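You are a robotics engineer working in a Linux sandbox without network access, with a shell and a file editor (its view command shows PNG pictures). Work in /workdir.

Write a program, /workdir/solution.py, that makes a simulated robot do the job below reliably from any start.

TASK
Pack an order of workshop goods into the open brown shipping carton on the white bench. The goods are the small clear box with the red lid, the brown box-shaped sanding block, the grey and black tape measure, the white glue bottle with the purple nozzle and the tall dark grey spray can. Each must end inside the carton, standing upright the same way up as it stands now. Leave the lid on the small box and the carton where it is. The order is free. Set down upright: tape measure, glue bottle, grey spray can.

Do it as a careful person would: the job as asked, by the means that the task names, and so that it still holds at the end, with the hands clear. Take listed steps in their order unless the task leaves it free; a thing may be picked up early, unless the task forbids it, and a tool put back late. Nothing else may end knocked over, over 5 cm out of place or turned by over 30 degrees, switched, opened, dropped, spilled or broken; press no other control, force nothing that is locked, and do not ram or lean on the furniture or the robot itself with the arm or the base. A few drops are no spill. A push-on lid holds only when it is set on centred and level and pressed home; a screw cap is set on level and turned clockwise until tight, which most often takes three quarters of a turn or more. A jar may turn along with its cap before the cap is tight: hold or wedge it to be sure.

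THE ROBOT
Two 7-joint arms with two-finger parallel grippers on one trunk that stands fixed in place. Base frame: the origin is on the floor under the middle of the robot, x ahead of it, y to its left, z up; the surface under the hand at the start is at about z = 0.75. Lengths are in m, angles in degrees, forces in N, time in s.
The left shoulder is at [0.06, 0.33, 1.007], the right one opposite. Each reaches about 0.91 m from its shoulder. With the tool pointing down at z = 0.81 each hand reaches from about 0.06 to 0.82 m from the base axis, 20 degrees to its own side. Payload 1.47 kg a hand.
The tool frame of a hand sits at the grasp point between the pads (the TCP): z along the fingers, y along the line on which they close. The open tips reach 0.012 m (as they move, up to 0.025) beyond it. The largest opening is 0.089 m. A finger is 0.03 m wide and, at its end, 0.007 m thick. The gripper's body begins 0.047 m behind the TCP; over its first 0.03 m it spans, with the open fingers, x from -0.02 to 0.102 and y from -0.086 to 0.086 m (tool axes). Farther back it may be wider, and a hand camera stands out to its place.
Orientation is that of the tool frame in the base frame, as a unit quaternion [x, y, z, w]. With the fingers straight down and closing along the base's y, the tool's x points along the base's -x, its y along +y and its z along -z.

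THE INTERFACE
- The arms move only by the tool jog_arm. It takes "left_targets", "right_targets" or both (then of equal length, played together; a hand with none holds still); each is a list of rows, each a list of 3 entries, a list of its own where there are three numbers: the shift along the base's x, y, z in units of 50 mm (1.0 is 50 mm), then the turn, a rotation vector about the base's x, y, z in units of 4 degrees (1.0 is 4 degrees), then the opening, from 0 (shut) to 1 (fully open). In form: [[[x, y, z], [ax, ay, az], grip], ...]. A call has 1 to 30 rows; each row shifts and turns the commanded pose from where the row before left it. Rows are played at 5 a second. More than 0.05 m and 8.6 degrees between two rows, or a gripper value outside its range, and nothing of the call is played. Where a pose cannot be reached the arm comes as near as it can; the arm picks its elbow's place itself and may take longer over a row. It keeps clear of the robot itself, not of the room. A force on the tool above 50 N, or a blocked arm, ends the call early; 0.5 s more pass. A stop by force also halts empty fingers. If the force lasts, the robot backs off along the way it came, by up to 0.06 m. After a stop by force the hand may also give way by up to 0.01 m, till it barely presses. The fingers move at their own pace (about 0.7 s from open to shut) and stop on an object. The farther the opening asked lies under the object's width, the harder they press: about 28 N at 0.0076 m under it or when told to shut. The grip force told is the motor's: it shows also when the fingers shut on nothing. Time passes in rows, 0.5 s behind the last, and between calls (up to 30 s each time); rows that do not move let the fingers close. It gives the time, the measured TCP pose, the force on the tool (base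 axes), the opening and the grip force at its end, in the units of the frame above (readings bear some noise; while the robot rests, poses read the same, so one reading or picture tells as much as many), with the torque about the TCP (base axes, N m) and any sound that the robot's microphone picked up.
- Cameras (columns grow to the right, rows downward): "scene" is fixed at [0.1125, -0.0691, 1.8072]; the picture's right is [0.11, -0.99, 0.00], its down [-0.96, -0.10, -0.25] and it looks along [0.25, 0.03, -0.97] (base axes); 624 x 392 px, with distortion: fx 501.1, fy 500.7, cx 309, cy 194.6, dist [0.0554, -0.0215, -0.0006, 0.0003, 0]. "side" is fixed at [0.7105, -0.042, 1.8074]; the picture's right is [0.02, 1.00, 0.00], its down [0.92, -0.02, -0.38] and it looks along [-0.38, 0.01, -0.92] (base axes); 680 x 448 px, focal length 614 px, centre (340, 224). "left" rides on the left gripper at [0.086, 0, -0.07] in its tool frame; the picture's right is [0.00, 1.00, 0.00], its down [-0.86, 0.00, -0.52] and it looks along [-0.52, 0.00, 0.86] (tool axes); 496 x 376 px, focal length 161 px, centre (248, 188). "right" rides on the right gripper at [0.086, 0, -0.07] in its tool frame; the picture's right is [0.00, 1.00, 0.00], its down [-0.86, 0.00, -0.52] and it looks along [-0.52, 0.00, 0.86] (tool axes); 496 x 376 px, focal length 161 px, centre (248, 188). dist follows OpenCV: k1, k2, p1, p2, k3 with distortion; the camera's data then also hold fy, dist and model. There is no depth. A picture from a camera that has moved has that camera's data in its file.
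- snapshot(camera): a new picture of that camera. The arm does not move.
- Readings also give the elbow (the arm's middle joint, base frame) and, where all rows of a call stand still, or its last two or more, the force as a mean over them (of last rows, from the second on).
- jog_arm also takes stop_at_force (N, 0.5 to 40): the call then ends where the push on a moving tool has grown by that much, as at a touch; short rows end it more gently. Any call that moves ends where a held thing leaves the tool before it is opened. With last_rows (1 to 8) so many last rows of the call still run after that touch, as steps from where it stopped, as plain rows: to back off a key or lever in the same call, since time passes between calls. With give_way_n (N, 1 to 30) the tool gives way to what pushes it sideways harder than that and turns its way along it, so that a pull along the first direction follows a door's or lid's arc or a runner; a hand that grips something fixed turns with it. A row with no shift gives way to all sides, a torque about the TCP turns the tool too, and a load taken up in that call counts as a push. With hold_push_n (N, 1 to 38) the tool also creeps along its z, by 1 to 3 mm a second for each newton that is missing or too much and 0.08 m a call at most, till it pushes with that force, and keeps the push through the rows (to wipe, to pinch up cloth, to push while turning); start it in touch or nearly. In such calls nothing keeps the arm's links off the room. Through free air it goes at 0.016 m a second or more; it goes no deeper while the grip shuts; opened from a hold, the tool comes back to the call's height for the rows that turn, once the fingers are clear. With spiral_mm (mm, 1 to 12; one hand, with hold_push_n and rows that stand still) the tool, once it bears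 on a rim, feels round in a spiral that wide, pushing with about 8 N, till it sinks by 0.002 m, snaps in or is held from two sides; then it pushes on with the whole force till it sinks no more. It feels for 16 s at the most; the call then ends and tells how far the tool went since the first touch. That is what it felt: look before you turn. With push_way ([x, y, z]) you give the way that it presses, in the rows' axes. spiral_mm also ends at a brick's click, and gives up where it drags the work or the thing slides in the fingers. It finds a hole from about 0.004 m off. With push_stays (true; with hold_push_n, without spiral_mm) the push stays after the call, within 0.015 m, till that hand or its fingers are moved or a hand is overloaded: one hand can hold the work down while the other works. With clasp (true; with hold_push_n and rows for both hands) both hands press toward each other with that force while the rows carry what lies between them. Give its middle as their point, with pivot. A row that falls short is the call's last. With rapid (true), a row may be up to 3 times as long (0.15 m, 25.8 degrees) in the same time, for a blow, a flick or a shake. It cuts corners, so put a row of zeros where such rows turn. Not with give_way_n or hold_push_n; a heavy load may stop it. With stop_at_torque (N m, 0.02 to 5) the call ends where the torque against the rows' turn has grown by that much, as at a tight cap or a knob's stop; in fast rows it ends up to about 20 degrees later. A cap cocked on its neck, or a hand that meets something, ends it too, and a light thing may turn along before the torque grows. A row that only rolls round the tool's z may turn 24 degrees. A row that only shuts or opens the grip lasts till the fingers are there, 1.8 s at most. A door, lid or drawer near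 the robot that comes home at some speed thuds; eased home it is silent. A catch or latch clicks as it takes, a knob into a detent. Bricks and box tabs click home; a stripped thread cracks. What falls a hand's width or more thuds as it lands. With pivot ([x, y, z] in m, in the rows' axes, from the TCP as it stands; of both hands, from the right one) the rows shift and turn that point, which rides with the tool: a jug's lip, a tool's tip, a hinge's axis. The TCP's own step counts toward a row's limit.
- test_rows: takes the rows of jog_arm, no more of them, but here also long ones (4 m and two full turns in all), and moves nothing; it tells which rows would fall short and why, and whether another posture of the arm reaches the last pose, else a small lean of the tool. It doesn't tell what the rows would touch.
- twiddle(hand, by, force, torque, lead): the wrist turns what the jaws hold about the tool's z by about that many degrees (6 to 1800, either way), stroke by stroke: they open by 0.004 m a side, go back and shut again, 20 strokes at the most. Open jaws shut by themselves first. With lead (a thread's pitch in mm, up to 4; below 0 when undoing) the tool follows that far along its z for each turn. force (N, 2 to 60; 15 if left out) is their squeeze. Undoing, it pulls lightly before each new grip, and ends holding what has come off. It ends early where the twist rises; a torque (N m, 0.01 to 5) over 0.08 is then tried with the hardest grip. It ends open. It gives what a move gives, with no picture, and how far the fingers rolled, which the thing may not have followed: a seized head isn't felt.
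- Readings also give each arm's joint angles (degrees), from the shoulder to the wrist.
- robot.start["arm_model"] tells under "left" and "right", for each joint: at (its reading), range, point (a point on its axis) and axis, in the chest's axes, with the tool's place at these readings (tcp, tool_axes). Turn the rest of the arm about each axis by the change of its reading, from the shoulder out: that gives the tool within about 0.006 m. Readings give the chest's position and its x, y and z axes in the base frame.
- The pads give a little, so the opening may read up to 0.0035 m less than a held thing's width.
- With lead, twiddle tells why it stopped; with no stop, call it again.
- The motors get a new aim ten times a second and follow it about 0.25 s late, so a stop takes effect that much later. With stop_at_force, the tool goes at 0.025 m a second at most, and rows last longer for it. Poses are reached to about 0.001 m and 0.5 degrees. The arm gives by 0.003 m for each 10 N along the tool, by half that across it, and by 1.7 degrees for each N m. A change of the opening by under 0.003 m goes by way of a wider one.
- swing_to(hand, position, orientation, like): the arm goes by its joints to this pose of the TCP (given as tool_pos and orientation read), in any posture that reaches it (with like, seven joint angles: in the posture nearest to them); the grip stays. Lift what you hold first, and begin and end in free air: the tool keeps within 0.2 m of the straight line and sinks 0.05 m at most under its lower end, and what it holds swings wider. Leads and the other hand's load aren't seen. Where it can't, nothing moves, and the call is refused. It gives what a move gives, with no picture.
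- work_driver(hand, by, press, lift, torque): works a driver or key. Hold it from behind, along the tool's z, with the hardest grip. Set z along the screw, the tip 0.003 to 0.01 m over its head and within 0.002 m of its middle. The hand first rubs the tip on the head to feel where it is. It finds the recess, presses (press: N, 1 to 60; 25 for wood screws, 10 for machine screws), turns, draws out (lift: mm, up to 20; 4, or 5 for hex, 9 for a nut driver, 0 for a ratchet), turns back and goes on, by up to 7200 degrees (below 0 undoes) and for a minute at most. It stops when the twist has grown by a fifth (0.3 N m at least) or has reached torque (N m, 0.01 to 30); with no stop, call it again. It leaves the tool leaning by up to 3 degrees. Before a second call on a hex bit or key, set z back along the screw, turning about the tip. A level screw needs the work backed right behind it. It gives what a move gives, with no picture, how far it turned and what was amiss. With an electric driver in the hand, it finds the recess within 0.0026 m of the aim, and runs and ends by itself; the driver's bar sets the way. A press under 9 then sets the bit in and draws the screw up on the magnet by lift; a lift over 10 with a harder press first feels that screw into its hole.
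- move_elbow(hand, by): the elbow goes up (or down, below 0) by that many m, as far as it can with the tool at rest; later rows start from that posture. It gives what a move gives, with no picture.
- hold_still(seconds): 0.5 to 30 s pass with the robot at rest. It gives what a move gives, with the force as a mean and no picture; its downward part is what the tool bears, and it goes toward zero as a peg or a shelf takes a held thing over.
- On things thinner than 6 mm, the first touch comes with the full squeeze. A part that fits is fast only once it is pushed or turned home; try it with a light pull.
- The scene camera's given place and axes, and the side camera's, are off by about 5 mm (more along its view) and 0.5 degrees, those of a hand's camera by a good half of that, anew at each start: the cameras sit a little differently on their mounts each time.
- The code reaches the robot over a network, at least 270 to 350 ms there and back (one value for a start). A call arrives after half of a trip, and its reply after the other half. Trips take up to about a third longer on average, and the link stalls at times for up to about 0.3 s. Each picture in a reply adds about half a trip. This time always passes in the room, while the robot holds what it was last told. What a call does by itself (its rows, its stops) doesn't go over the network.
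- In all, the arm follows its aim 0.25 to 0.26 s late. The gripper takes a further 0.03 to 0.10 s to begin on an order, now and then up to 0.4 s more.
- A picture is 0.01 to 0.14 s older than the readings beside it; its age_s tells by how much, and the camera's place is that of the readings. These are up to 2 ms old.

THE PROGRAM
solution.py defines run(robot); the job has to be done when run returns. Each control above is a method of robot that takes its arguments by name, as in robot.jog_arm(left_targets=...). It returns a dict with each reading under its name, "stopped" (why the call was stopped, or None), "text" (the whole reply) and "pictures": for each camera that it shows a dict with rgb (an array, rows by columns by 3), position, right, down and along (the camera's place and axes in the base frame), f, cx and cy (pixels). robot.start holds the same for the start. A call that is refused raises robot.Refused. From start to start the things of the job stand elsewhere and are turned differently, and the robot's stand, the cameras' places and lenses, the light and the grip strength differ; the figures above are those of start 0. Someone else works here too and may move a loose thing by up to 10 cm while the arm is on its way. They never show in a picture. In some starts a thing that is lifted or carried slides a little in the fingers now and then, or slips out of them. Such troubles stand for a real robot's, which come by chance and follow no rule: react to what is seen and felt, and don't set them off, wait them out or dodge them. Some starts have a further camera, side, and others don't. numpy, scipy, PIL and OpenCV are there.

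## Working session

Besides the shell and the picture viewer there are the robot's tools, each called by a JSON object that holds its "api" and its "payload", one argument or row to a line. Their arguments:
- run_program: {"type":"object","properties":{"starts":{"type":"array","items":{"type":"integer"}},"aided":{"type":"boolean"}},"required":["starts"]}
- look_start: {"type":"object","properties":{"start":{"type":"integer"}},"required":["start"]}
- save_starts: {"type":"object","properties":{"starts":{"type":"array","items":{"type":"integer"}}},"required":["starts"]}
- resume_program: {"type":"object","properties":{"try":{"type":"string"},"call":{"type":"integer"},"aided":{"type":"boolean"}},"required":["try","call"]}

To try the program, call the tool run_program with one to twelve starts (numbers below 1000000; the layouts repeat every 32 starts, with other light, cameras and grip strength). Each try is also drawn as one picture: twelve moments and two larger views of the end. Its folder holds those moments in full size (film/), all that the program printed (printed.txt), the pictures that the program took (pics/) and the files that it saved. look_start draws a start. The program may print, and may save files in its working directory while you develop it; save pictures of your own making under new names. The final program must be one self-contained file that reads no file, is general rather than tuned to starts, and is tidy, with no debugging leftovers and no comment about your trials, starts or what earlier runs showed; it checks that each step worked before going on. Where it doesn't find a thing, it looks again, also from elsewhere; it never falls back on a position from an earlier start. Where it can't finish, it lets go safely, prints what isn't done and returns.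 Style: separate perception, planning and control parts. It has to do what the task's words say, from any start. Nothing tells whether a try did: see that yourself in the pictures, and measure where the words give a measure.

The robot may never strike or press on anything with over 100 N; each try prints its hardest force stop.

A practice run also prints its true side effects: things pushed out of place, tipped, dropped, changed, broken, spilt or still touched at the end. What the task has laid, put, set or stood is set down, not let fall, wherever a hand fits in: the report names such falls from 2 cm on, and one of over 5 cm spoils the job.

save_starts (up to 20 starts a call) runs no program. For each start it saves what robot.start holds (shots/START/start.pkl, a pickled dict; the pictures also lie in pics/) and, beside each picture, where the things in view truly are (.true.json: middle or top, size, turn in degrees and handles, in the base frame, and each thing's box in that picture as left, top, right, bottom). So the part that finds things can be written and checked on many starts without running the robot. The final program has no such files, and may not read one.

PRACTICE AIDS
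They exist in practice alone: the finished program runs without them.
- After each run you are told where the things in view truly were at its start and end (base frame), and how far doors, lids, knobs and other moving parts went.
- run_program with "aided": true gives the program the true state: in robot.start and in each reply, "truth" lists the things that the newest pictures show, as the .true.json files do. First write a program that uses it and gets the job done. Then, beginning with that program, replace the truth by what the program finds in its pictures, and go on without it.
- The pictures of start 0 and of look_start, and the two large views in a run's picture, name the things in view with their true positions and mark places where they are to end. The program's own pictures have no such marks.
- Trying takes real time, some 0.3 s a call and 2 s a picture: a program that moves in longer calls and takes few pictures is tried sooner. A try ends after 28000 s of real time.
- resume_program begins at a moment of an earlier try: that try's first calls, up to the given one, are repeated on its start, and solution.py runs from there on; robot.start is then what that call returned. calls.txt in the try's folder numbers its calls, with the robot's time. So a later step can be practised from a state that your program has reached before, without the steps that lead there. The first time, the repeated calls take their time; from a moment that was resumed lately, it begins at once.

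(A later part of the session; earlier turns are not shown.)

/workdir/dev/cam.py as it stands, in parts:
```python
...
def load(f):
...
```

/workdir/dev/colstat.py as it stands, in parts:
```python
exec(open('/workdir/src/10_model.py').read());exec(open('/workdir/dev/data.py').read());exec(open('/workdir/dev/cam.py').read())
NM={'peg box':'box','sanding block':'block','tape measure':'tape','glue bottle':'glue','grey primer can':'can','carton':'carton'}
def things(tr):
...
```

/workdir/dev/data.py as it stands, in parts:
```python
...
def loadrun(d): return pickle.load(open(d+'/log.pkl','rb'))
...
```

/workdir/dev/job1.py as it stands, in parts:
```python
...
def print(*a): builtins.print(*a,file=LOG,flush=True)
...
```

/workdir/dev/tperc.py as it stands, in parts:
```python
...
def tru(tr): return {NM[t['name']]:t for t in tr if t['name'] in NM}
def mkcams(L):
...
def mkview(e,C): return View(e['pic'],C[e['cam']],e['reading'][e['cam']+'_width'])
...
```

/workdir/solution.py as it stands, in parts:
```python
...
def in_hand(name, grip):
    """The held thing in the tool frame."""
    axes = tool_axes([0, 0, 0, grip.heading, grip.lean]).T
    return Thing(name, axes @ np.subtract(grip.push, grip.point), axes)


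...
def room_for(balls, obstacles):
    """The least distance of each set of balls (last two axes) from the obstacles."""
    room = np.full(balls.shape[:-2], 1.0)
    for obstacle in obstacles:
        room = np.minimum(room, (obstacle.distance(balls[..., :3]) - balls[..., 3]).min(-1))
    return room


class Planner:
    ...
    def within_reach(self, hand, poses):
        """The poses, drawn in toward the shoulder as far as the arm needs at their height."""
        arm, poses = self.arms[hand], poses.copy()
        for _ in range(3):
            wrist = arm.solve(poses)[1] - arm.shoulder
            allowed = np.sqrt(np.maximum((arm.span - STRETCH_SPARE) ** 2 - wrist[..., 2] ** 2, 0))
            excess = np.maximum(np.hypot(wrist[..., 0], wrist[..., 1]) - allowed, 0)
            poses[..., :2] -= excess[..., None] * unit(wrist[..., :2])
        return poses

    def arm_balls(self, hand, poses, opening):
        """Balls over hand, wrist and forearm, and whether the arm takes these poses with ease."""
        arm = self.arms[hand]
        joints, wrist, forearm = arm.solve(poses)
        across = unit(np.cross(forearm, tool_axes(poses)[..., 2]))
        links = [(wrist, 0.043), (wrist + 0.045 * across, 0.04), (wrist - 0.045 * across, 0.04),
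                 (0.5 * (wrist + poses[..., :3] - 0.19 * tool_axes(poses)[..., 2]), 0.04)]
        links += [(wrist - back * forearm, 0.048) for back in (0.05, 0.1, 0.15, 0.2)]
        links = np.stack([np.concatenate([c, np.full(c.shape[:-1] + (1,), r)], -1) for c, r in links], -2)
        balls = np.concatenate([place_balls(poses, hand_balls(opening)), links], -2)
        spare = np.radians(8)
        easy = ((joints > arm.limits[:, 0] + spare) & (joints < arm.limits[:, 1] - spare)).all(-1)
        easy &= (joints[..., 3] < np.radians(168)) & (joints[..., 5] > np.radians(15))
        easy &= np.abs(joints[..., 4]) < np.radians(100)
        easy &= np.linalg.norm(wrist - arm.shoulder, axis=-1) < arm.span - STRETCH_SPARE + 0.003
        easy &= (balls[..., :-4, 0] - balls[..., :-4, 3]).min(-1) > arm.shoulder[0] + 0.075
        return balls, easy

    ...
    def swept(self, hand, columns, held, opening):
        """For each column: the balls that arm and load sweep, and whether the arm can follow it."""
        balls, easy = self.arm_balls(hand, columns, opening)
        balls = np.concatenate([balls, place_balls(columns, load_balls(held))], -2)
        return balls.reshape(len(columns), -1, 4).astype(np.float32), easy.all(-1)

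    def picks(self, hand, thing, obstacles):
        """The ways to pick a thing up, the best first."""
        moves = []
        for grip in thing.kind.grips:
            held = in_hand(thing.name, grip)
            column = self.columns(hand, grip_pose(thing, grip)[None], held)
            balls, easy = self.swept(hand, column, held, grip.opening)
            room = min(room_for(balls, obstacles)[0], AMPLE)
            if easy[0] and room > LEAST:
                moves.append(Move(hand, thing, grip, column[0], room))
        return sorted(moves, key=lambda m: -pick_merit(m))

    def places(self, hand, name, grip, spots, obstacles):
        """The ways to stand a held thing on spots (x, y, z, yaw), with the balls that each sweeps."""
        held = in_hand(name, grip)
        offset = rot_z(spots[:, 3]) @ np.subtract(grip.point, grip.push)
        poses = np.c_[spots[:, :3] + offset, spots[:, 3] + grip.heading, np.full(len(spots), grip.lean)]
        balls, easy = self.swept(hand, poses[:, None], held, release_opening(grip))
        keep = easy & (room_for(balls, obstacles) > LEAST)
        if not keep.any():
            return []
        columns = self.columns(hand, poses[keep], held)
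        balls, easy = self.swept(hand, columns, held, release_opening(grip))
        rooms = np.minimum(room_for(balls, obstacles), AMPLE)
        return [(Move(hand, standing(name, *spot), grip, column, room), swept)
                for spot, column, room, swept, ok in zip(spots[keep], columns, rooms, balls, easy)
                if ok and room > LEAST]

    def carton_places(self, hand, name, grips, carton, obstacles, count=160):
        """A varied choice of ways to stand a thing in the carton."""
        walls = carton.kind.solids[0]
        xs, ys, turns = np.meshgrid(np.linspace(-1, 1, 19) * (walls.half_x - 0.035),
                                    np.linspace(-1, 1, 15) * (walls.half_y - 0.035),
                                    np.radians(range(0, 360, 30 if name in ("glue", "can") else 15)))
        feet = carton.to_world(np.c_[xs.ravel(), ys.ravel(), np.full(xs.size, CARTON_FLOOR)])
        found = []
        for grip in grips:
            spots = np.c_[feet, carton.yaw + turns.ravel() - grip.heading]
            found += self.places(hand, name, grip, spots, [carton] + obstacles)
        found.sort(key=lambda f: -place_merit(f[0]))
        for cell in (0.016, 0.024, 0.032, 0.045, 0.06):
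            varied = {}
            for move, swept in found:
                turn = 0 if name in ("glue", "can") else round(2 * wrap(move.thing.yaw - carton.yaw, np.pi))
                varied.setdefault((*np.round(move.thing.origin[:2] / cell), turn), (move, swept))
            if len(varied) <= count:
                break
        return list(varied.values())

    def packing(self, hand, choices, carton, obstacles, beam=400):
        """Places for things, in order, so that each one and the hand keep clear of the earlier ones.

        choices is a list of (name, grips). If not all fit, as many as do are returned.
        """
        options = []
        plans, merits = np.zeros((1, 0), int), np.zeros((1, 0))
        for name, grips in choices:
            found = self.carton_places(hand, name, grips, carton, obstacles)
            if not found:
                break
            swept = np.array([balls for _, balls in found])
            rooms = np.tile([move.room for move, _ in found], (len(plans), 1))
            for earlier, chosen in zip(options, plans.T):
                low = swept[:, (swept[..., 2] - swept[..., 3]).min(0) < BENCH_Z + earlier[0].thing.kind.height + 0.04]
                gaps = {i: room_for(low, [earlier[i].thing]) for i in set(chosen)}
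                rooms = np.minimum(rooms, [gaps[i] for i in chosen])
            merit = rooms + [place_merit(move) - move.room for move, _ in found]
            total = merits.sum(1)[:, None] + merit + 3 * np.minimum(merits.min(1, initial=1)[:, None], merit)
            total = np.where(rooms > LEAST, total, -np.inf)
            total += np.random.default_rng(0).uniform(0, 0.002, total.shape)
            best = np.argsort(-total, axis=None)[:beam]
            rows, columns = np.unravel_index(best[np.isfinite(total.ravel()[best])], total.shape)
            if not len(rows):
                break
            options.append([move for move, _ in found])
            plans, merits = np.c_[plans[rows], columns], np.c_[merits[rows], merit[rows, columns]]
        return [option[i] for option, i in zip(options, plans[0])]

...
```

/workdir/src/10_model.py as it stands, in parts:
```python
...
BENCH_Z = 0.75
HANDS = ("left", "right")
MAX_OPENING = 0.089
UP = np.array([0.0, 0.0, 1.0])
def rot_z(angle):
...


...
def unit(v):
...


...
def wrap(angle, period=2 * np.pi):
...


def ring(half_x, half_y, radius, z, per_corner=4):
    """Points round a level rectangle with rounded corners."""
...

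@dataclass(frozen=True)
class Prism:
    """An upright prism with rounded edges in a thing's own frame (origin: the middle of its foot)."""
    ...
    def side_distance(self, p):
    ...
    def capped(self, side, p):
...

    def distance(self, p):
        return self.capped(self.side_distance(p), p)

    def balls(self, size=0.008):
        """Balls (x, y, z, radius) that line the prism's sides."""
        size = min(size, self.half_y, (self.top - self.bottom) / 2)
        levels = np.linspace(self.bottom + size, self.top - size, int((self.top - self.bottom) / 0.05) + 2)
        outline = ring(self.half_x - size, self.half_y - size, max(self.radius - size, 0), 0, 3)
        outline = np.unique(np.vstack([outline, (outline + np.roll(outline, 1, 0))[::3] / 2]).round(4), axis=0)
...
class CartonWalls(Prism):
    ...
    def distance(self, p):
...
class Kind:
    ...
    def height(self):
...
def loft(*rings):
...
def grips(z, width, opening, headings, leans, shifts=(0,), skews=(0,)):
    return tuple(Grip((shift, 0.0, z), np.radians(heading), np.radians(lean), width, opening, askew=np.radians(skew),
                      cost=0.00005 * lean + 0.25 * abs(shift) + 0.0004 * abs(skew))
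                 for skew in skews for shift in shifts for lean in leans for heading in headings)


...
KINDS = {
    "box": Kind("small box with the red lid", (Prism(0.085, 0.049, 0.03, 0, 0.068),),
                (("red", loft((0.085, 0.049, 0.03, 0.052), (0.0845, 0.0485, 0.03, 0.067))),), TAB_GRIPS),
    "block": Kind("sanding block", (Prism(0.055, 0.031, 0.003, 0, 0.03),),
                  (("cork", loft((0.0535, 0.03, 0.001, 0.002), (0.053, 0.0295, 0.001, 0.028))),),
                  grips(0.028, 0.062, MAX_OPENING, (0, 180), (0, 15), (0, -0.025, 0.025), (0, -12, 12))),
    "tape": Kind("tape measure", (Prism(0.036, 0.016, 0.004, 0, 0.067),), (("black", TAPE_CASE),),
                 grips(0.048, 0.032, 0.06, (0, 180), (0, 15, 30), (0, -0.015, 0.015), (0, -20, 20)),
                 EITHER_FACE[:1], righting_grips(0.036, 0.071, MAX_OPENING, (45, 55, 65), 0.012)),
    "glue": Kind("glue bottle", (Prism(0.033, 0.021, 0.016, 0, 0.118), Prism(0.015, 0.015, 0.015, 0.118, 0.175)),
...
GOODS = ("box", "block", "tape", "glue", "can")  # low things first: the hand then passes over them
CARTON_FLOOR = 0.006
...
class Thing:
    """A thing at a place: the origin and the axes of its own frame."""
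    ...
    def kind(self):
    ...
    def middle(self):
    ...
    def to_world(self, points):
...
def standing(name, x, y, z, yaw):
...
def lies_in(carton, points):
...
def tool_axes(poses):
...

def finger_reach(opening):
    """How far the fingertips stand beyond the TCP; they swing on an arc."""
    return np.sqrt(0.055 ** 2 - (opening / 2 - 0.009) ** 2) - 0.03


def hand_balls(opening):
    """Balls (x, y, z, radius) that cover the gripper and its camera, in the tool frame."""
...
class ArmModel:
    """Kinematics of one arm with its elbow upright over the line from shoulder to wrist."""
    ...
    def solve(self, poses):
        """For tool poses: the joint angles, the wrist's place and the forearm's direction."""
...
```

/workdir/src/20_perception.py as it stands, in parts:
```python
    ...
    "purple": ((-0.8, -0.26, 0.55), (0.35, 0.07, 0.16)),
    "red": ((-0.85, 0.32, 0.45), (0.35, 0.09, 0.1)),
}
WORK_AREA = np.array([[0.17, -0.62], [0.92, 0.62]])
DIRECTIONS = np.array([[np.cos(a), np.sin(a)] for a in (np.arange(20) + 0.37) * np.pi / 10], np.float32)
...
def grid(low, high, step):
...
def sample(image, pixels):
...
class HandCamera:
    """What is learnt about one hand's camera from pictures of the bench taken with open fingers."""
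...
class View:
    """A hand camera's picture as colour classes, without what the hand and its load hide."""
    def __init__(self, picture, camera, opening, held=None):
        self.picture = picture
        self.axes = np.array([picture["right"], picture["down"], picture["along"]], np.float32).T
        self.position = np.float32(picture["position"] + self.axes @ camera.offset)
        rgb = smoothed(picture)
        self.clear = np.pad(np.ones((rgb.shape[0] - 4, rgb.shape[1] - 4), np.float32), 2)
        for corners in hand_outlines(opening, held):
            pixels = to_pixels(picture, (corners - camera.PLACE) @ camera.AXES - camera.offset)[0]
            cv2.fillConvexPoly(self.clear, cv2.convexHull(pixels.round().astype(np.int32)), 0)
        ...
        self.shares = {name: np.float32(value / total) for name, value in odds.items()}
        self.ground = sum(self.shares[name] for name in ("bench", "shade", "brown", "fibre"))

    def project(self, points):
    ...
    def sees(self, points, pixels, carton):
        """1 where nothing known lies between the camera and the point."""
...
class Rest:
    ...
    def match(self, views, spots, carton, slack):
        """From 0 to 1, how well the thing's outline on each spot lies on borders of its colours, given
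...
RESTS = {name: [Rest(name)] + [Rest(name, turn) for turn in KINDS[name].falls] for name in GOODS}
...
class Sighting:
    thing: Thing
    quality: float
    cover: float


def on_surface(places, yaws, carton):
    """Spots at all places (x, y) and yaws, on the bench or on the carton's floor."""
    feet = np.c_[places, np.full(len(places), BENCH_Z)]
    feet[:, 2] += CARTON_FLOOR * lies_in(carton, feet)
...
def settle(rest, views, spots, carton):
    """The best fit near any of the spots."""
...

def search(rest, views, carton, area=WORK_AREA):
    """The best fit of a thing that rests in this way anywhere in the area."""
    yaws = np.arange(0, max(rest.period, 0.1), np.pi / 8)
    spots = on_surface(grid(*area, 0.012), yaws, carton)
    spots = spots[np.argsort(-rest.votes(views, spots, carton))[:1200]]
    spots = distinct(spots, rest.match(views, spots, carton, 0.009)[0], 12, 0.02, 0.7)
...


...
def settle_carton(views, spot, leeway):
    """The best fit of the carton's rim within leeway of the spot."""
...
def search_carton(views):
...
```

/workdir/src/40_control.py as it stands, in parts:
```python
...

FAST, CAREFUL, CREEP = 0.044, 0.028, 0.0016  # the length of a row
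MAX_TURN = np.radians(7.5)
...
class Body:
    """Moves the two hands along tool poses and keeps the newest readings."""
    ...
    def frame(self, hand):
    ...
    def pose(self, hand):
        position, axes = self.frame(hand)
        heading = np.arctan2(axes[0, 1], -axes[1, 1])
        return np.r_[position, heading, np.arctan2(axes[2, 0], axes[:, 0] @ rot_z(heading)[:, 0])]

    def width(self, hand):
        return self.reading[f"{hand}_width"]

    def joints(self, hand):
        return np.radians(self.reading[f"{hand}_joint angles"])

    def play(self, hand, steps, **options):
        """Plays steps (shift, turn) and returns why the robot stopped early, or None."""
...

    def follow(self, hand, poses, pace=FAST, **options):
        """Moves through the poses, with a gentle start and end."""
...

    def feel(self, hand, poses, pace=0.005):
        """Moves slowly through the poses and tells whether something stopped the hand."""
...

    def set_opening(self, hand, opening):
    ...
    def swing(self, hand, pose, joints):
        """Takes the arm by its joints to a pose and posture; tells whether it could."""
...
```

View /workdir/tmp/g.png

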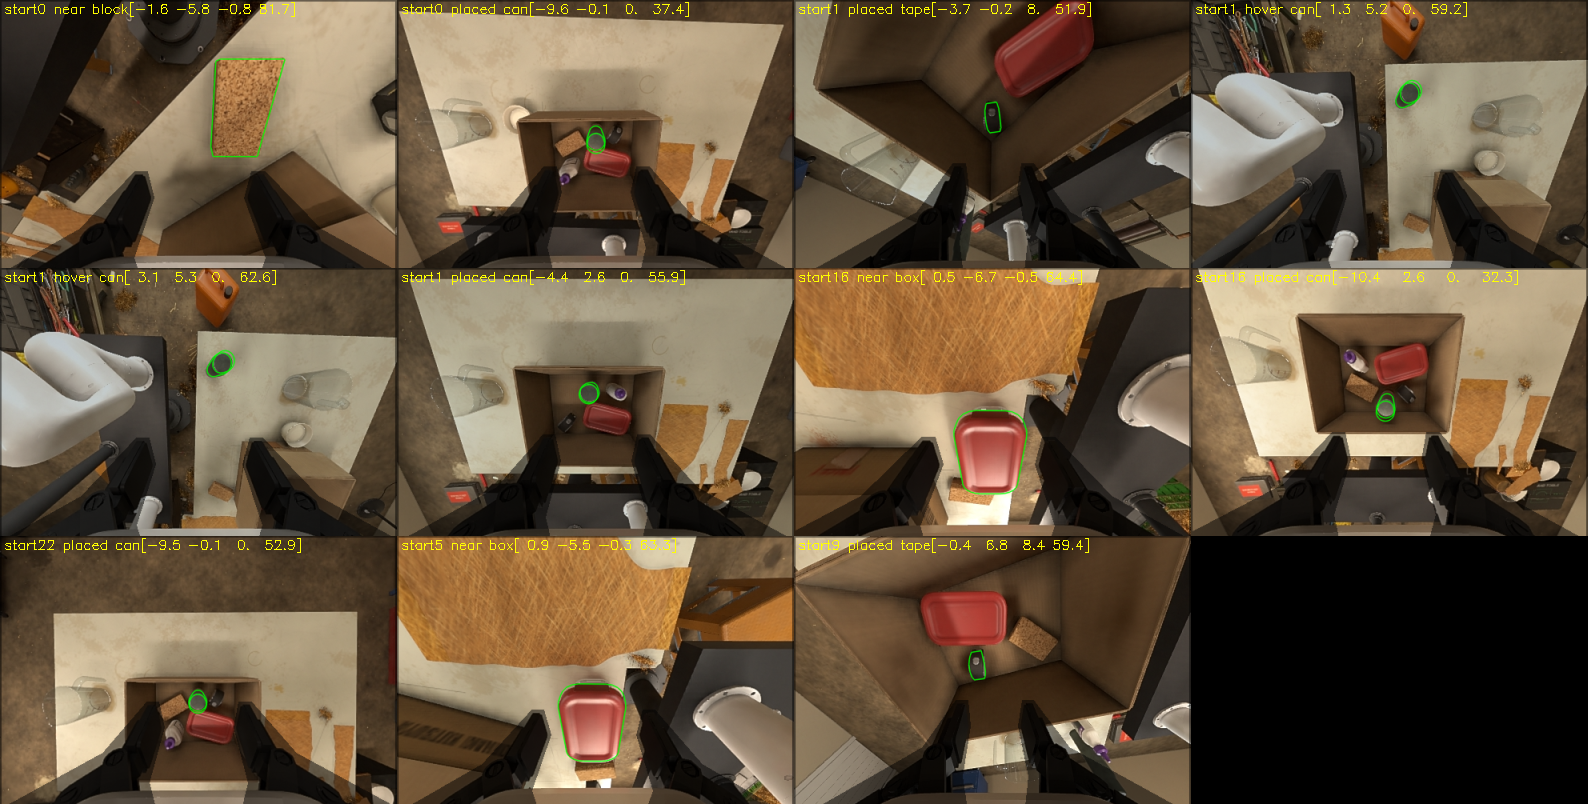

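```bash
cd /workdir; python3 - <<'EOF'
s=open('src/10_model.py').read()
s=s.replace("loft((0.085, 0.049, 0.03, 0.052), (0.0845, 0.0485, 0.03, 0.067))","loft((0.085, 0.049, 0.03, 0.052), (0.0845, 0.0485, 0.03, 0.067), (0.085, 0.02, 0.002, 0.045))")
open('src/10_model.py','w').write(s)
EOF
python3 dev/tloc.py '01[12]_*' | grep ^box
cat > dev/tat.py <<'EOF'
__name__='x';exec(open('/workdir/dev/tperc.py').read())
R={};F={};rng=np.random.default_rng(0)
for d in sorted(sum((glob.glob('runs/'+a) for a in sys.argv[1:]),[])):
    D=loadrun(d);L=D['log'];T=tru(D['start']['truth']);wh=mkcams(L)
    for e in L:
        T.update(tru(e['truth']))
        if e['cam']!='right' or e['tag'].split()[0] not in('at','hover'): continue
        tag,n=e['tag'].split();v=mkview(e,wh);c=T['carton'];C=standing('carton',*c['top'][:2],.75,np.radians(c['yaw']));r=RESTS[n][0]
        sp=np.array([[*T[n]['centre'][:2],.75,np.radians(T[n]['yaw'])]])
        if tag=='at':
            q,cv=r.match([v],sp,C,.003);o=[q[0],cv[0]]
            for dist in(.008,.015,.03,.06):
                a=np.arange(12)*np.pi/6;o.append(r.match([v],sp+dist*np.c_[np.cos(a),np.sin(a),0*a,0*a],C,.003)[0].max())
            R.setdefault(n,[]).append(o)
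        else:
            for m in GOODS:
                if m not in T: continue
                v2=mkview(e,wh);t=T[m];cc=t['centre'];th=standing(m,cc[0],cc[1],cc[2]-KINDS[m].height/2,np.radians(t['yaw']))
                for s in th.kind.solids: cv2.fillConvexPoly(v2.clear,cv2.convexHull(v2.project(th.to_world(loft((s.half_x+.01,s.half_y+.01,s.radius,s.bottom),(s.half_x+.01,s.half_y+.01,s.radius,s.top+.01))))[0].astype(np.int32)),0)
                if m==n or rng.random()<.15: F.setdefault(m,[]).append([search(x,[v2],C,np.array([sp[0,:2]-.15,sp[0,:2]+.15]).clip(WORK_AREA[0],WORK_AREA[1])).quality for x in RESTS[m]])
np.set_printoptions(precision=2)
for n in R: x=np.array(R[n]);print(n,'true',np.sort(x[:,0]),'cover',x[:,1].min(),'displaced max',x[:,2:].max(0))
for n in F: x=np.array(F[n]);print(n,'false',len(x),np.sort(x,0)[-4:].T)
EOF
python3 dev/tat.py '01[12]_*'
```

```text
box    hover   9 pos med 1.8 max 2.8 yaw med 0.2 max 0.6 q min 66 med 70 alt max 0 margin 66 cover 100 t 0.10
box    near    9 pos med 1.9 max 3.7 yaw med 0.2 max 1.2 q min 63 med 82 alt max 0 margin 63 cover 68 t 0.10
box    placed  7 pos med 1.7 max 3.7 yaw med 0.5 max 1.7 q min 57 med 58 alt max 0 margin 57 cover 82 t 0.10
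box true [0.22 0.22 0.55 0.56 0.58 0.61 0.65 0.65 0.72] cover 0.45 displaced max [0.58 0.63 0.65 0.5 ]
block true [0.51 0.56 0.65 0.68 0.73 0.75 0.78] cover 0.6664062500000001 displaced max [0.64 0.61 0.37 0.2 ]
tape true [0.6  0.67 0.71 0.74 0.75 0.76 0.78] cover 0.9015869140625 displaced max [0.75 0.44 0.31 0.19]
glue true [0.6  0.61 0.67 0.68 0.68] cover 0.7283738308586838 displaced max [0.52 0.31 0.15 0.1 ]
can true [0.69 0.69 0.71 0.71 0.71 0.75] cover 0.7851820821370702 displaced max [0.57 0.37 0.26 0.14]
box false 15 [[0.16 0.21 0.21 0.21]]
glue false 8 [[0.11 0.12 0.12 0.13]
 [0.1  0.11 0.16 0.16]]
can false 11 [[0.08 0.09 0.09 0.09]
 [0.11 0.11 0.11 0.12]]
block false 14 [[0.21 0.23 0.26 0.26]]
tape false 10 [[0.4  0.4  0.43 0.45]
 [0.37 0.38 0.39 0.44]]
```

```bash
cd /workdir; python3 - <<'EOF'
s=open('src/10_model.py').read()
a=s.index('    def distance(self, p):\n        thickness');b=s.index('@dataclass(frozen=True)\nclass Grip')
s=s[:a]+'''    def distance(self, p):
        inside = self.side_distance(p)
        flare = np.clip(0.007 + 0.17 * (self.top - p[..., 2]), 0.007, 0.027)
        flaps = replace(self, bottom=self.top - 0.125).capped(np.maximum(-inside, inside - flare), p)
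        return np.minimum(self.capped(np.maximum(-inside, inside - 0.007), p), flaps)


'''+s[b:]
s=s.replace("grips(0.028, 0.062, MAX_OPENING, (0, 180), (0, 15), (0, -0.025, 0.025), (0, -12, 12))),",
"grips(0.027, 0.062, MAX_OPENING, (0, 180), (0, 15), (0, -0.025, 0.025), (0, -12, 12))\n                  + grips(0.029, 0.062, MAX_OPENING, (0, 180), (-30, 30, 45), (0, -0.035, 0.035))),")
s=s.replace("grips(0.048, 0.032, 0.06, (0, 180), (0, 15, 30), (0, -0.015, 0.015), (0, -20, 20)),",
"grips(0.048, 0.032, 0.06, (0, 180), (0, 15, 30), (0, -0.015, 0.015), (0, -20, 20))\n                 + grips(0.045, 0.032, 0.06, (0, 180), (-30, 45), (0, -0.015, 0.015)),")
s=s.replace("cost=0.00005 * lean + 0.25","cost=0.00005 * abs(lean) + 0.25")
s=s.replace('''def finger_reach(opening):''','''def tool_pose(position, axes):
    heading = np.arctan2(axes[0, 1], -axes[1, 1])
    return np.r_[position, heading, np.arctan2(axes[2, 0], axes[:, 0] @ rot_z(heading)[:, 0])]


def finger_reach(opening):''')
open('src/10_model.py','w').write(s)

s=open('src/20_perception.py').read()
s=s.replace('''    "red": ((-0.85, 0.32, 0.45), (0.35, 0.09, 0.1)),
''','''    "red": ((-0.85, 0.32, 0.45), (0.35, 0.09, 0.1)),
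    "red glare": ((-0.2, 0.15, 0.21), (0.25, 0.06, 0.06)),
''').replace('''        self.ground = sum(''','''        self.shares["red"] += self.shares.pop("red glare")
        self.ground = sum(''')
s=s.replace('WORK_AREA =','CONVINCING = {"box": 0.33, "block": 0.36, "tape": 0.45, "glue": 0.26, "can": 0.26, "carton": 0.24}\nWORK_AREA =',1)
s=s.replace('''    quality: float
    cover: float
''','''    quality: float
    cover: float

    @property
    def convincing(self):
        return self.quality > CONVINCING[self.thing.name]
''')
s=s.replace('''def search(rest, views, carton, area=WORK_AREA):
    """The best fit of a thing that rests in this way anywhere in the area."""
    yaws = np.arange(0, max(rest.period, 0.1), np.pi / 8)
    spots = on_surface(grid(*area, 0.012), yaws, carton)
''','''def search(rest, views, carton, area=WORK_AREA, ruled_out=()):
    """The best fit of a thing that rests in this way anywhere in the area."""
    places = grid(*area, 0.012)
    for place in ruled_out:
        places = places[np.linalg.norm(places - place, axis=1) > 0.04]
    spots = on_surface(places, np.arange(0, max(rest.period, 0.1), np.pi / 8), carton)
''')
s+='''

def rest_of(thing):
    return max(RESTS[thing.name], key=lambda rest: rest.axes[2] @ thing.axes[2])


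def aligned(thing, earlier):
    """The thing with its own axes turned, as far as its symmetry allows, to those it had earlier."""
    rest = rest_of(thing)
    if rest is not rest_of(earlier):
        return thing
    spot, yaw = rest.spot(thing), rest.spot(earlier)[3]
    spot[3] = yaw + (wrap(spot[3] - yaw, rest.period) if rest.period else 0)
    return rest.thing(spot)


def shift_between(a, b):
    """The farthest that a thing's foot, top or side has moved from one place to the other."""
    solid = a.kind.solids[0]
    points = [[0, 0, 0], [0, 0, a.kind.height], [solid.half_x, 0, 0], [-solid.half_x, 0, 0]]
    return np.linalg.norm(a.to_world(points) - b.to_world(points), axis=1).max()


class Scene:
    """Where the carton and the goods are, by the latest pictures."""

    def __init__(self):
        self.things = {}
        self.ruled_out = {name: [] for name in GOODS}
        self.recent_views = []

    @property
    def carton(self):
        return self.things["carton"]

    def packed(self, name):
        thing = self.things.get(name)
        return thing is not None and thing.upright and lies_in(self.carton, thing.origin)

    def remember(self, view):
        self.recent_views = self.recent_views[-15:] + [view]

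    def find_carton(self, views):
        sighting = search_carton(views)
        if sighting.convincing:
            self.things["carton"] = sighting.thing
        return sighting.convincing

    def track_carton(self, views, leeway=0.02, tolerance=0.0):
        """Fits the carton anew; tells whether it was seen at about the place where it was."""
        sighting = settle_carton(views, np.r_[self.carton.origin, self.carton.yaw], leeway)
        if sighting.convincing and sighting.cover > 0.4 and shift_between(sighting.thing, self.carton) > tolerance:
            self.things["carton"] = sighting.thing
        return sighting.convincing

    def in_place(self, name, views):
        """How well the views show the thing just where it is thought to be."""
        rest = rest_of(self.things[name])
        quality, cover = rest.match(views, rest.spot(self.things[name])[None], self.carton, 0.003)
        return Sighting(self.things[name], quality[0], cover[0])

    def refit(self, name, views):
        """The best fit right by the thing's last place."""
        rest = rest_of(self.things[name])
        sighting = settle(rest, views, rest.spot(self.things[name])[None], self.carton)
        return replace(sighting, thing=aligned(sighting.thing, self.things[name]))

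    def nearby(self, name, views, rests):
        """The best fit within a hand's span of the thing's last place; a tie goes to that place."""
        last = self.things[name]
        area = np.clip(last.middle[:2] + [[-0.13], [0.13]], *WORK_AREA)
        here = self.refit(name, views)
        best = max((search(rest, views, self.carton, area) for rest in rests), key=lambda s: s.quality)
        margin = 0.01 if rest_of(best.thing) is rest_of(last) and not last.upright else 0.08
        if best.convincing and best.quality > here.quality + margin:
            return replace(best, thing=aligned(best.thing, last))
        return here

    def find(self, name, views):
        """Searches the whole work area for a thing; forgets it if it is not seen."""
        found = [search(rest, views, self.carton, WORK_AREA, self.ruled_out[name]) for rest in RESTS[name]]
        best = max(found, key=lambda s: s.quality)
        self.things.pop(name, None)
        if best.quality > 0.85 * CONVINCING[name]:
            self.things[name] = best.thing

    def review(self, views):
        """Confirms each of the goods that the views cover well, and searches for the others."""
        for name in GOODS:
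            if name in self.things:
                if self.in_place(name, views).cover < 1.2:
                    continue
                sighting = self.nearby(name, views, RESTS[name])
                if sighting.convincing:
                    self.note(sighting.thing)
                    continue
            self.find(name, views)

    def note(self, thing, tolerance=0.014):
        """Takes over a new place of a thing unless it merely confirms the known one."""
        if shift_between(thing, self.things[thing.name]) > tolerance:
            self.things[thing.name] = thing

    def watch(self, names, view):
        """Notes if any of these things is plainly seen at another place than the known one."""
        for name in names:
            here = self.in_place(name, [view])
            if here.cover > 0.6 and not here.convincing:
                sighting = self.nearby(name, [view], [rest_of(here.thing)])
                if sighting.quality > CONVINCING[name] + 0.1 and sighting.cover > 0.6:
                    self.note(sighting.thing, 0.02)

    def bare_places(self):
        """Places before the robot where some recent picture showed nothing but bench top all round."""
        places = grid((0.31, -0.32, BENCH_Z), (0.55, 0.36, BENCH_Z), 0.04)
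        points = places[:, None] + np.vstack([ring(r, r, r, 0, 3) for r in (0.02, 0.055)])
        bare = np.zeros(points.shape[:2])
        for view in self.recent_views:
            pixels = view.project(points)[0]
            share = view.shares["bench"] + view.shares["shade"] + view.shares["white"]
            bare = np.maximum(bare, view.sees(points, pixels, self.carton) * sample(share, pixels))
        return places[(bare > 0.7).all(1)]
'''
open('src/20_perception.py','w').write(s)

s=open('src/40_control.py').read()
a=s.index('        position, axes = self.frame(hand)\n        heading');b=s.index('    def width(')
s=s[:a]+'        return tool_pose(*self.frame(hand))\n\n'+s[b:]
a=s.index('    def joints(');b=s.index('    def play(')
s=s[:a]+'''    def holds(self, hand):
        return self.opening[hand] == 0 and self.width(hand) > 0.006

    def is_at(self, hand, pose, tolerance=0.008):
        error = self.pose(hand) - pose
        return np.linalg.norm(error[:3]) < tolerance and np.abs(wrap(error[3:])).max() < 8 * tolerance

    def picture(self, hand):
        return self.robot.snapshot(camera=hand)["pictures"][hand]

'''+s[b:]
s=s.replace("def feel(self, hand, poses, pace=0.005)","def feel(self, hand, poses, pace=FEELING)").replace("FAST, CAREFUL, CREEP = 0.044, 0.028, 0.0016","FAST, CAREFUL, FEELING, CREEP = 0.044, 0.028, 0.009, 0.0016")
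open('src/40_control.py','w').write(s)
EOF
cat > src/30_plan.py <<'EOF'


# ======================================================================================
# Planning
# ======================================================================================

TRAVEL_Z = BENCH_Z + 0.255  # what travels keeps above this, over the carton and the can
STRETCH_SPARE = 0.014       # the arm never straightens by more than its span less this
AMPLE, ENOUGH, LEAST = 0.025, 0.008, 0.003  # clearances: more is no better; wanted; less is not tried
COLUMN_STEPS = np.array([0.0, 0.1, 0.3, 0.5, 0.7, 0.86, 1.0])
SIDE_STEPS = np.array([0.0, 0.7, 1.0, 1.0, 1.0, 1.0, 1.0])


@dataclass(frozen=True, eq=False)
class Move:
    """The hand's ways, with and without a thing, from its place of rest (first pose) up to travel height."""
    hand: str
    thing: Thing
    grip: Grip
    loaded: np.ndarray
    empty: np.ndarray
    room: float
    merit: float


def grip_pose(thing, grip):
    """The tool pose for a grip, or None if the hand would not come from above with level fingers."""
    axes = thing.axes @ tool_axes([0, 0, 0, grip.heading + grip.askew, grip.lean])
    return tool_pose(thing.to_world(grip.point), axes) if abs(axes[2, 1]) < 0.1 and axes[2, 2] < -0.6 else None


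def in_hand(name, grip):
    """The held thing in the tool frame."""
    axes = tool_axes([0, 0, 0, grip.heading, grip.lean]).T
    return Thing(name, axes @ np.subtract(grip.push, grip.point), axes)


def carried(held, pose):
    axes = tool_axes(pose)
    return Thing(held.name, axes @ held.origin + pose[:3], axes @ held.axes)


def release_opening(grip):
    return min(grip.width + 0.02, MAX_OPENING)


def place_balls(poses, balls):
    centres = balls[:, :3] @ np.swapaxes(tool_axes(poses), -1, -2) + poses[..., None, :3]
    return np.concatenate([centres, np.broadcast_to(balls[:, 3:], centres.shape[:-1] + (1,))], -1)


def load_balls(held):
    balls = held.kind.balls()
    return np.c_[held.to_world(balls[:, :3]), balls[:, 3]]


def lowest(balls):
    return (balls[..., 2] - balls[..., 3]).min(-1)


def shortfall(poses, held):
    """How far the hand, with what it holds, is under travel height."""
    balls = hand_balls(0.05) if held is None else np.vstack([hand_balls(0.05), load_balls(held)])
    return TRAVEL_Z - lowest(place_balls(poses, balls))


def room_for(balls, obstacles):
    """The least distance of each set of balls (last two axes) from the obstacles."""
    room = np.full(balls.shape[:-2], 1.0)
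    for obstacle in obstacles:
        room = np.minimum(room, (obstacle.distance(balls[..., :3]) - balls[..., 3]).min(-1))
    return room


def away_from(obstacles, point):
    """The level direction in which the nearest obstacle is left behind."""
    ways = ring(1, 1, 1, 0, 5)
    balls = np.c_[point + 0.03 * ways, np.zeros(len(ways))]
    return ways[room_for(balls[:, None], obstacles).argmax()]


def varied_grips(picks, count):
    """The grips of the best picks, of which no two hold the thing alike."""
    varied = {}
    for pick in picks:
        if pick.merit > picks[0].merit - 0.012:
            point = (rot_z(-pick.grip.heading) @ pick.grip.point).round(3) + 0.0
            varied.setdefault((pick.grip.lean, *point), pick.grip)
    return list(varied.values())[:count]


def others(things, *names):
    return [thing for name, thing in things.items() if name not in names]


class Planner:
    def __init__(self, arms):
        self.arms = arms
        self.mishaps = []  # tool poses that could not be reached or gave no hold

    def packer(self, carton):
        return min(HANDS, key=lambda hand: np.linalg.norm(self.arms[hand].shoulder - carton.origin))

    def doubt(self, poses):
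        """How much clearance it is worth to keep away from earlier mishaps."""
        total = np.zeros(poses.shape[:-1])
        for mishap in self.mishaps:
            total += 0.02 * ((np.linalg.norm(poses[..., :3] - mishap[:3], axis=-1) < 0.035)
                             & (np.abs(wrap(poses[..., 3:] - mishap[3:])).max(-1) < 0.6))
        return total

    def within_reach(self, hand, poses):
        """The poses, drawn in toward the shoulder as far as the arm needs at their height."""
        arm, poses = self.arms[hand], poses.copy()
        for _ in range(3):
            wrist = arm.solve(poses)[1] - arm.shoulder
            allowed = np.sqrt(np.maximum((arm.span - STRETCH_SPARE) ** 2 - wrist[..., 2] ** 2, 0))
            excess = np.maximum(np.hypot(wrist[..., 0], wrist[..., 1]) - allowed, 0)
            poses[..., :2] -= excess[..., None] * unit(wrist[..., :2])
        return poses

    def arm_balls(self, hand, poses, opening):
        """Balls over hand, wrist and forearm, and whether the arm takes these poses with ease."""
        arm, fingers = self.arms[hand], tool_axes(poses)[..., 2]
        joints, wrist, forearm = arm.solve(poses)
        across = unit(np.cross(forearm, fingers))
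        links = [(wrist, 0.043), (wrist + 0.045 * across, 0.04), (wrist - 0.045 * across, 0.04),
                 (0.5 * (wrist + poses[..., :3] - 0.19 * fingers), 0.04)]
        links += [(wrist - back * forearm, 0.048) for back in (0.05, 0.1, 0.15, 0.2)]
        links = np.stack([np.concatenate([c, np.full(c.shape[:-1] + (1,), r)], -1) for c, r in links], -2)
        balls = np.concatenate([place_balls(poses, hand_balls(opening)), links], -2)
        spare = np.radians(8)
        easy = ((joints > arm.limits[:, 0] + spare) & (joints < arm.limits[:, 1] - spare)).all(-1)
        easy &= (joints[..., 3] < np.radians(168)) & (joints[..., 5] > np.radians(15))
        easy &= np.abs(joints[..., 4]) < np.radians(100)
        easy &= np.linalg.norm(wrist - arm.shoulder, axis=-1) < arm.span - STRETCH_SPARE + 0.003
        easy &= (balls[..., :-4, 0] - balls[..., :-4, 3]).min(-1) > arm.shoulder[0] + 0.075
        return balls, easy & (lowest(balls) > BENCH_Z + 0.003)

    def columns(self, hand, poses, held, aside=(0.0, 0.0, 0.0)):
        """Ways up from these poses to travel height, which may step aside at first."""
        columns = np.repeat(poses[:, None], len(COLUMN_STEPS), 1)
        columns[..., 2] += shortfall(poses, held)[:, None] * COLUMN_STEPS
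        columns[..., :3] += SIDE_STEPS[:, None] * np.asarray(aside)[..., None, :]
        columns[:, 2:] = self.within_reach(hand, columns[:, 2:])
        return columns

    def swept(self, hand, columns, held, opening):
        """For each column: the balls that arm and load sweep, and whether the arm can follow it."""
        balls, easy = self.arm_balls(hand, columns, opening)
        if held is not None:
            balls = np.concatenate([balls, place_balls(columns, load_balls(held))], -2)
        return balls.reshape(len(columns), -1, 4).astype(np.float32), easy.all(-1)

    def pick(self, hand, thing, grip, obstacles):
        """The way to pick a thing up with this grip, drawing it out from under an overhang if need be."""
        pose, held = grip_pose(thing, grip), in_hand(thing.name, grip)
        if pose is None:
            return None
        empty = self.columns(hand, pose[None], held)
        balls, easy = self.swept(hand, empty, None, grip.opening)
        room = min(room_for(balls, obstacles)[0], AMPLE)
        if not easy[0] or room < LEAST:
            return None
        pulls = np.array([0, 0.025, 0.05])
        loaded = self.columns(hand, np.tile(pose, (3, 1)), held, pulls[:, None] * away_from(obstacles, thing.middle))
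        balls, easy = self.swept(hand, loaded[:, 1:], held, grip.width)
        rooms = np.where(easy, np.minimum(room_for(balls, obstacles), room), 0)
        best = np.argmax(rooms - 0.1 * pulls)
        if rooms[best] < LEAST:
            return None
        slant = np.linalg.norm(loaded[best, -1, :2] - pose[:2])
        merit = rooms[best] - grip.cost - 0.03 * slant - 0.001 * np.cos(pose[3]) - self.doubt(pose)
        return Move(hand, thing, grip, loaded[best], empty[0], rooms[best], merit)

    def picks(self, hand, thing, obstacles, need=LEAST):
        """The ways to pick a thing up, the best first."""
        moves = [self.pick(hand, thing, grip, obstacles)
                 for grip in (thing.kind.grips if thing.upright else thing.kind.righting)]
        return sorted((move for move in moves if move and move.room >= need), key=lambda move: -move.merit)

    def places(self, hand, name, grip, spots, obstacles):
        """The ways to stand a held thing on spots (x, y, z, yaw), with the balls that each sweeps."""
        held, opening = in_hand(name, grip), release_opening(grip)
        offset = rot_z(spots[:, 3]) @ np.subtract(grip.point, grip.push)
        poses = np.c_[spots[:, :3] + offset, spots[:, 3] + grip.heading, np.full(len(spots), grip.lean)]
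        balls, easy = self.swept(hand, poses[:, None], held, opening)
        keep = easy & (room_for(balls, obstacles) > LEAST)
        if not keep.any():
            return []
        backward = -0.02 * (abs(grip.lean) > 0.9) * tool_axes(poses[keep])[..., 2] * [1, 1, 0]
        columns = self.columns(hand, poses[keep], held, backward)
        balls, easy = self.swept(hand, columns, held, opening)
        rooms = np.minimum(room_for(balls, obstacles), AMPLE)
        slants = np.linalg.norm(columns[:, -1, :2] - columns[:, 0, :2], axis=1)
        merits = rooms - grip.cost - 0.03 * slants - self.doubt(poses[keep])
        return [(Move(hand, standing(name, *spot), grip, column, column, room, merit), swept)
                for spot, column, room, merit, swept, ok in zip(spots[keep], columns, rooms, merits, balls, easy)
                if ok and room > LEAST]

    def carton_places(self, hand, name, grips, carton, obstacles, count=200):
        """A varied choice of ways to stand a thing in the carton."""
        walls, slim = carton.kind.solids[0], name in ("glue", "can")
        shares = grid((-1, -1, 0), (1, 1, 0), 0.1 if name == "box" else 0.125)
        turns = np.radians(range(0, 360, 30 if slim else 15))
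        margin = KINDS[name].solids[0].half_y + ENOUGH
        feet = carton.to_world(shares * [walls.half_x - margin, walls.half_y - margin, 0] + CARTON_FLOOR * UP)
        found = []
        for grip in grips:
            spots = np.c_[np.repeat(feet, len(turns), 0), np.tile(carton.yaw + turns - grip.heading, len(feet))]
            found += self.places(hand, name, grip, spots, [carton] + obstacles)
        found.sort(key=lambda f: -f[0].merit)
        for cell in (0.008, 0.016, 0.024, 0.032, 0.045, 0.06):
            varied = {}
            for move, swept in found:
                turn = 0 if slim else round(2 * wrap(move.thing.yaw - carton.yaw, np.pi))
                varied.setdefault((*np.round(move.thing.origin[:2] / cell), turn), (move, swept))
            if len(varied) <= count:
                break
        return list(varied.values())

    def packing(self, hand, choices, carton, obstacles, beam=600):
        """Places for things, in order, so that each one and the hand keep clear of the earlier ones.

        choices is a list of (name, grips). If not all fit, as many as do are returned.
        """
        options = []
        plans, merits = np.zeros((1, 0), int), np.zeros((1, 0))
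        for name, grips in choices:
            found = self.carton_places(hand, name, grips, carton, obstacles)
            if not found:
                break
            swept = np.array([balls for _, balls in found])
            alone = np.array([move.room for move, _ in found])
            rooms = np.tile(alone, (len(plans), 1))
            for earlier, chosen in zip(options, plans.T):
                low = swept[:, lowest(np.swapaxes(swept, 0, 1)) < BENCH_Z + earlier[0].thing.kind.height + 0.04]
                gaps = {i: room_for(low, [earlier[i].thing]) for i in set(chosen)}
                rooms = np.minimum(rooms, [gaps[i] for i in chosen])
            merit = rooms - alone + [move.merit for move, _ in found]
            total = merits.sum(1)[:, None] + merit + 3 * np.minimum(merits.min(1, initial=1)[:, None], merit)
            total = np.where(rooms > LEAST, total, -np.inf)
            total += np.random.default_rng(0).uniform(0, 0.002, total.shape)  # keeps ties varied
            best = np.argsort(-total, axis=None)[:beam]
            rows, columns = np.unravel_index(best[np.isfinite(total.ravel()[best])], total.shape)
            if not len(rows):
                break
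            options.append([move for move, _ in found])
            plans, merits = np.c_[plans[rows], columns], np.c_[merits[rows], merit[rows, columns]]
        return [option[i] for option, i in zip(options, plans[0])]

    def route(self, hand, start, goal, held=None):
        """Poses from start to goal at travel height, turning the way the wrist allows; and if they are easy."""
        best = None
        for extra in (0, -2 * np.pi, 2 * np.pi):
            poses = np.linspace(start, np.r_[goal[:3], start[3] + wrap(goal[3] - start[3]) + extra, goal[4]], 25)
            poses[1:-1, 2] += np.maximum(shortfall(poses[1:-1], held), 0)
            poses[1:-1] = self.within_reach(hand, poses[1:-1])
            joints = np.unwrap(self.arms[hand].solve(poses)[0], axis=0)
            roll = np.abs(joints[:, 6]).max()
            if best is None or roll < best[0] - 0.1:
                smooth = np.abs(np.diff(joints, axis=0)).max() < 0.4 and roll < np.radians(176)
                best = roll, poses[1:], smooth and np.abs(joints[:, 4]).max() < np.radians(115)
        return best[1:]

    def lookout(self, hand, place, lean=0.35):
        """A pose with the hand's camera high above a place (x, y)."""
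        outward = unit(np.subtract(place, self.arms[hand].shoulder[:2]))
        back = HandCamera.PLACE[0] * np.cos(lean) + HandCamera.PLACE[2] * np.sin(lean)
        pose = np.r_[place - back * outward, BENCH_Z + 0.39, np.arctan2(outward[1], outward[0]), lean]
        return self.within_reach(hand, pose[None])[0]

    def carton_place(self, things, name, grips, waiting):
        """Where to stand a thing in the carton, and how many of the waiting things will not fit after it."""
        carton = things["carton"]
        hand, choices = self.packer(carton), [(name, grips)]
        for later in waiting:
            picks = self.picks(hand, things[later], [carton], ENOUGH) if things[later].upright else []
            plain = [grip for grip in KINDS[later].grips if grip.cost < 0.002 and grip.heading == 0]
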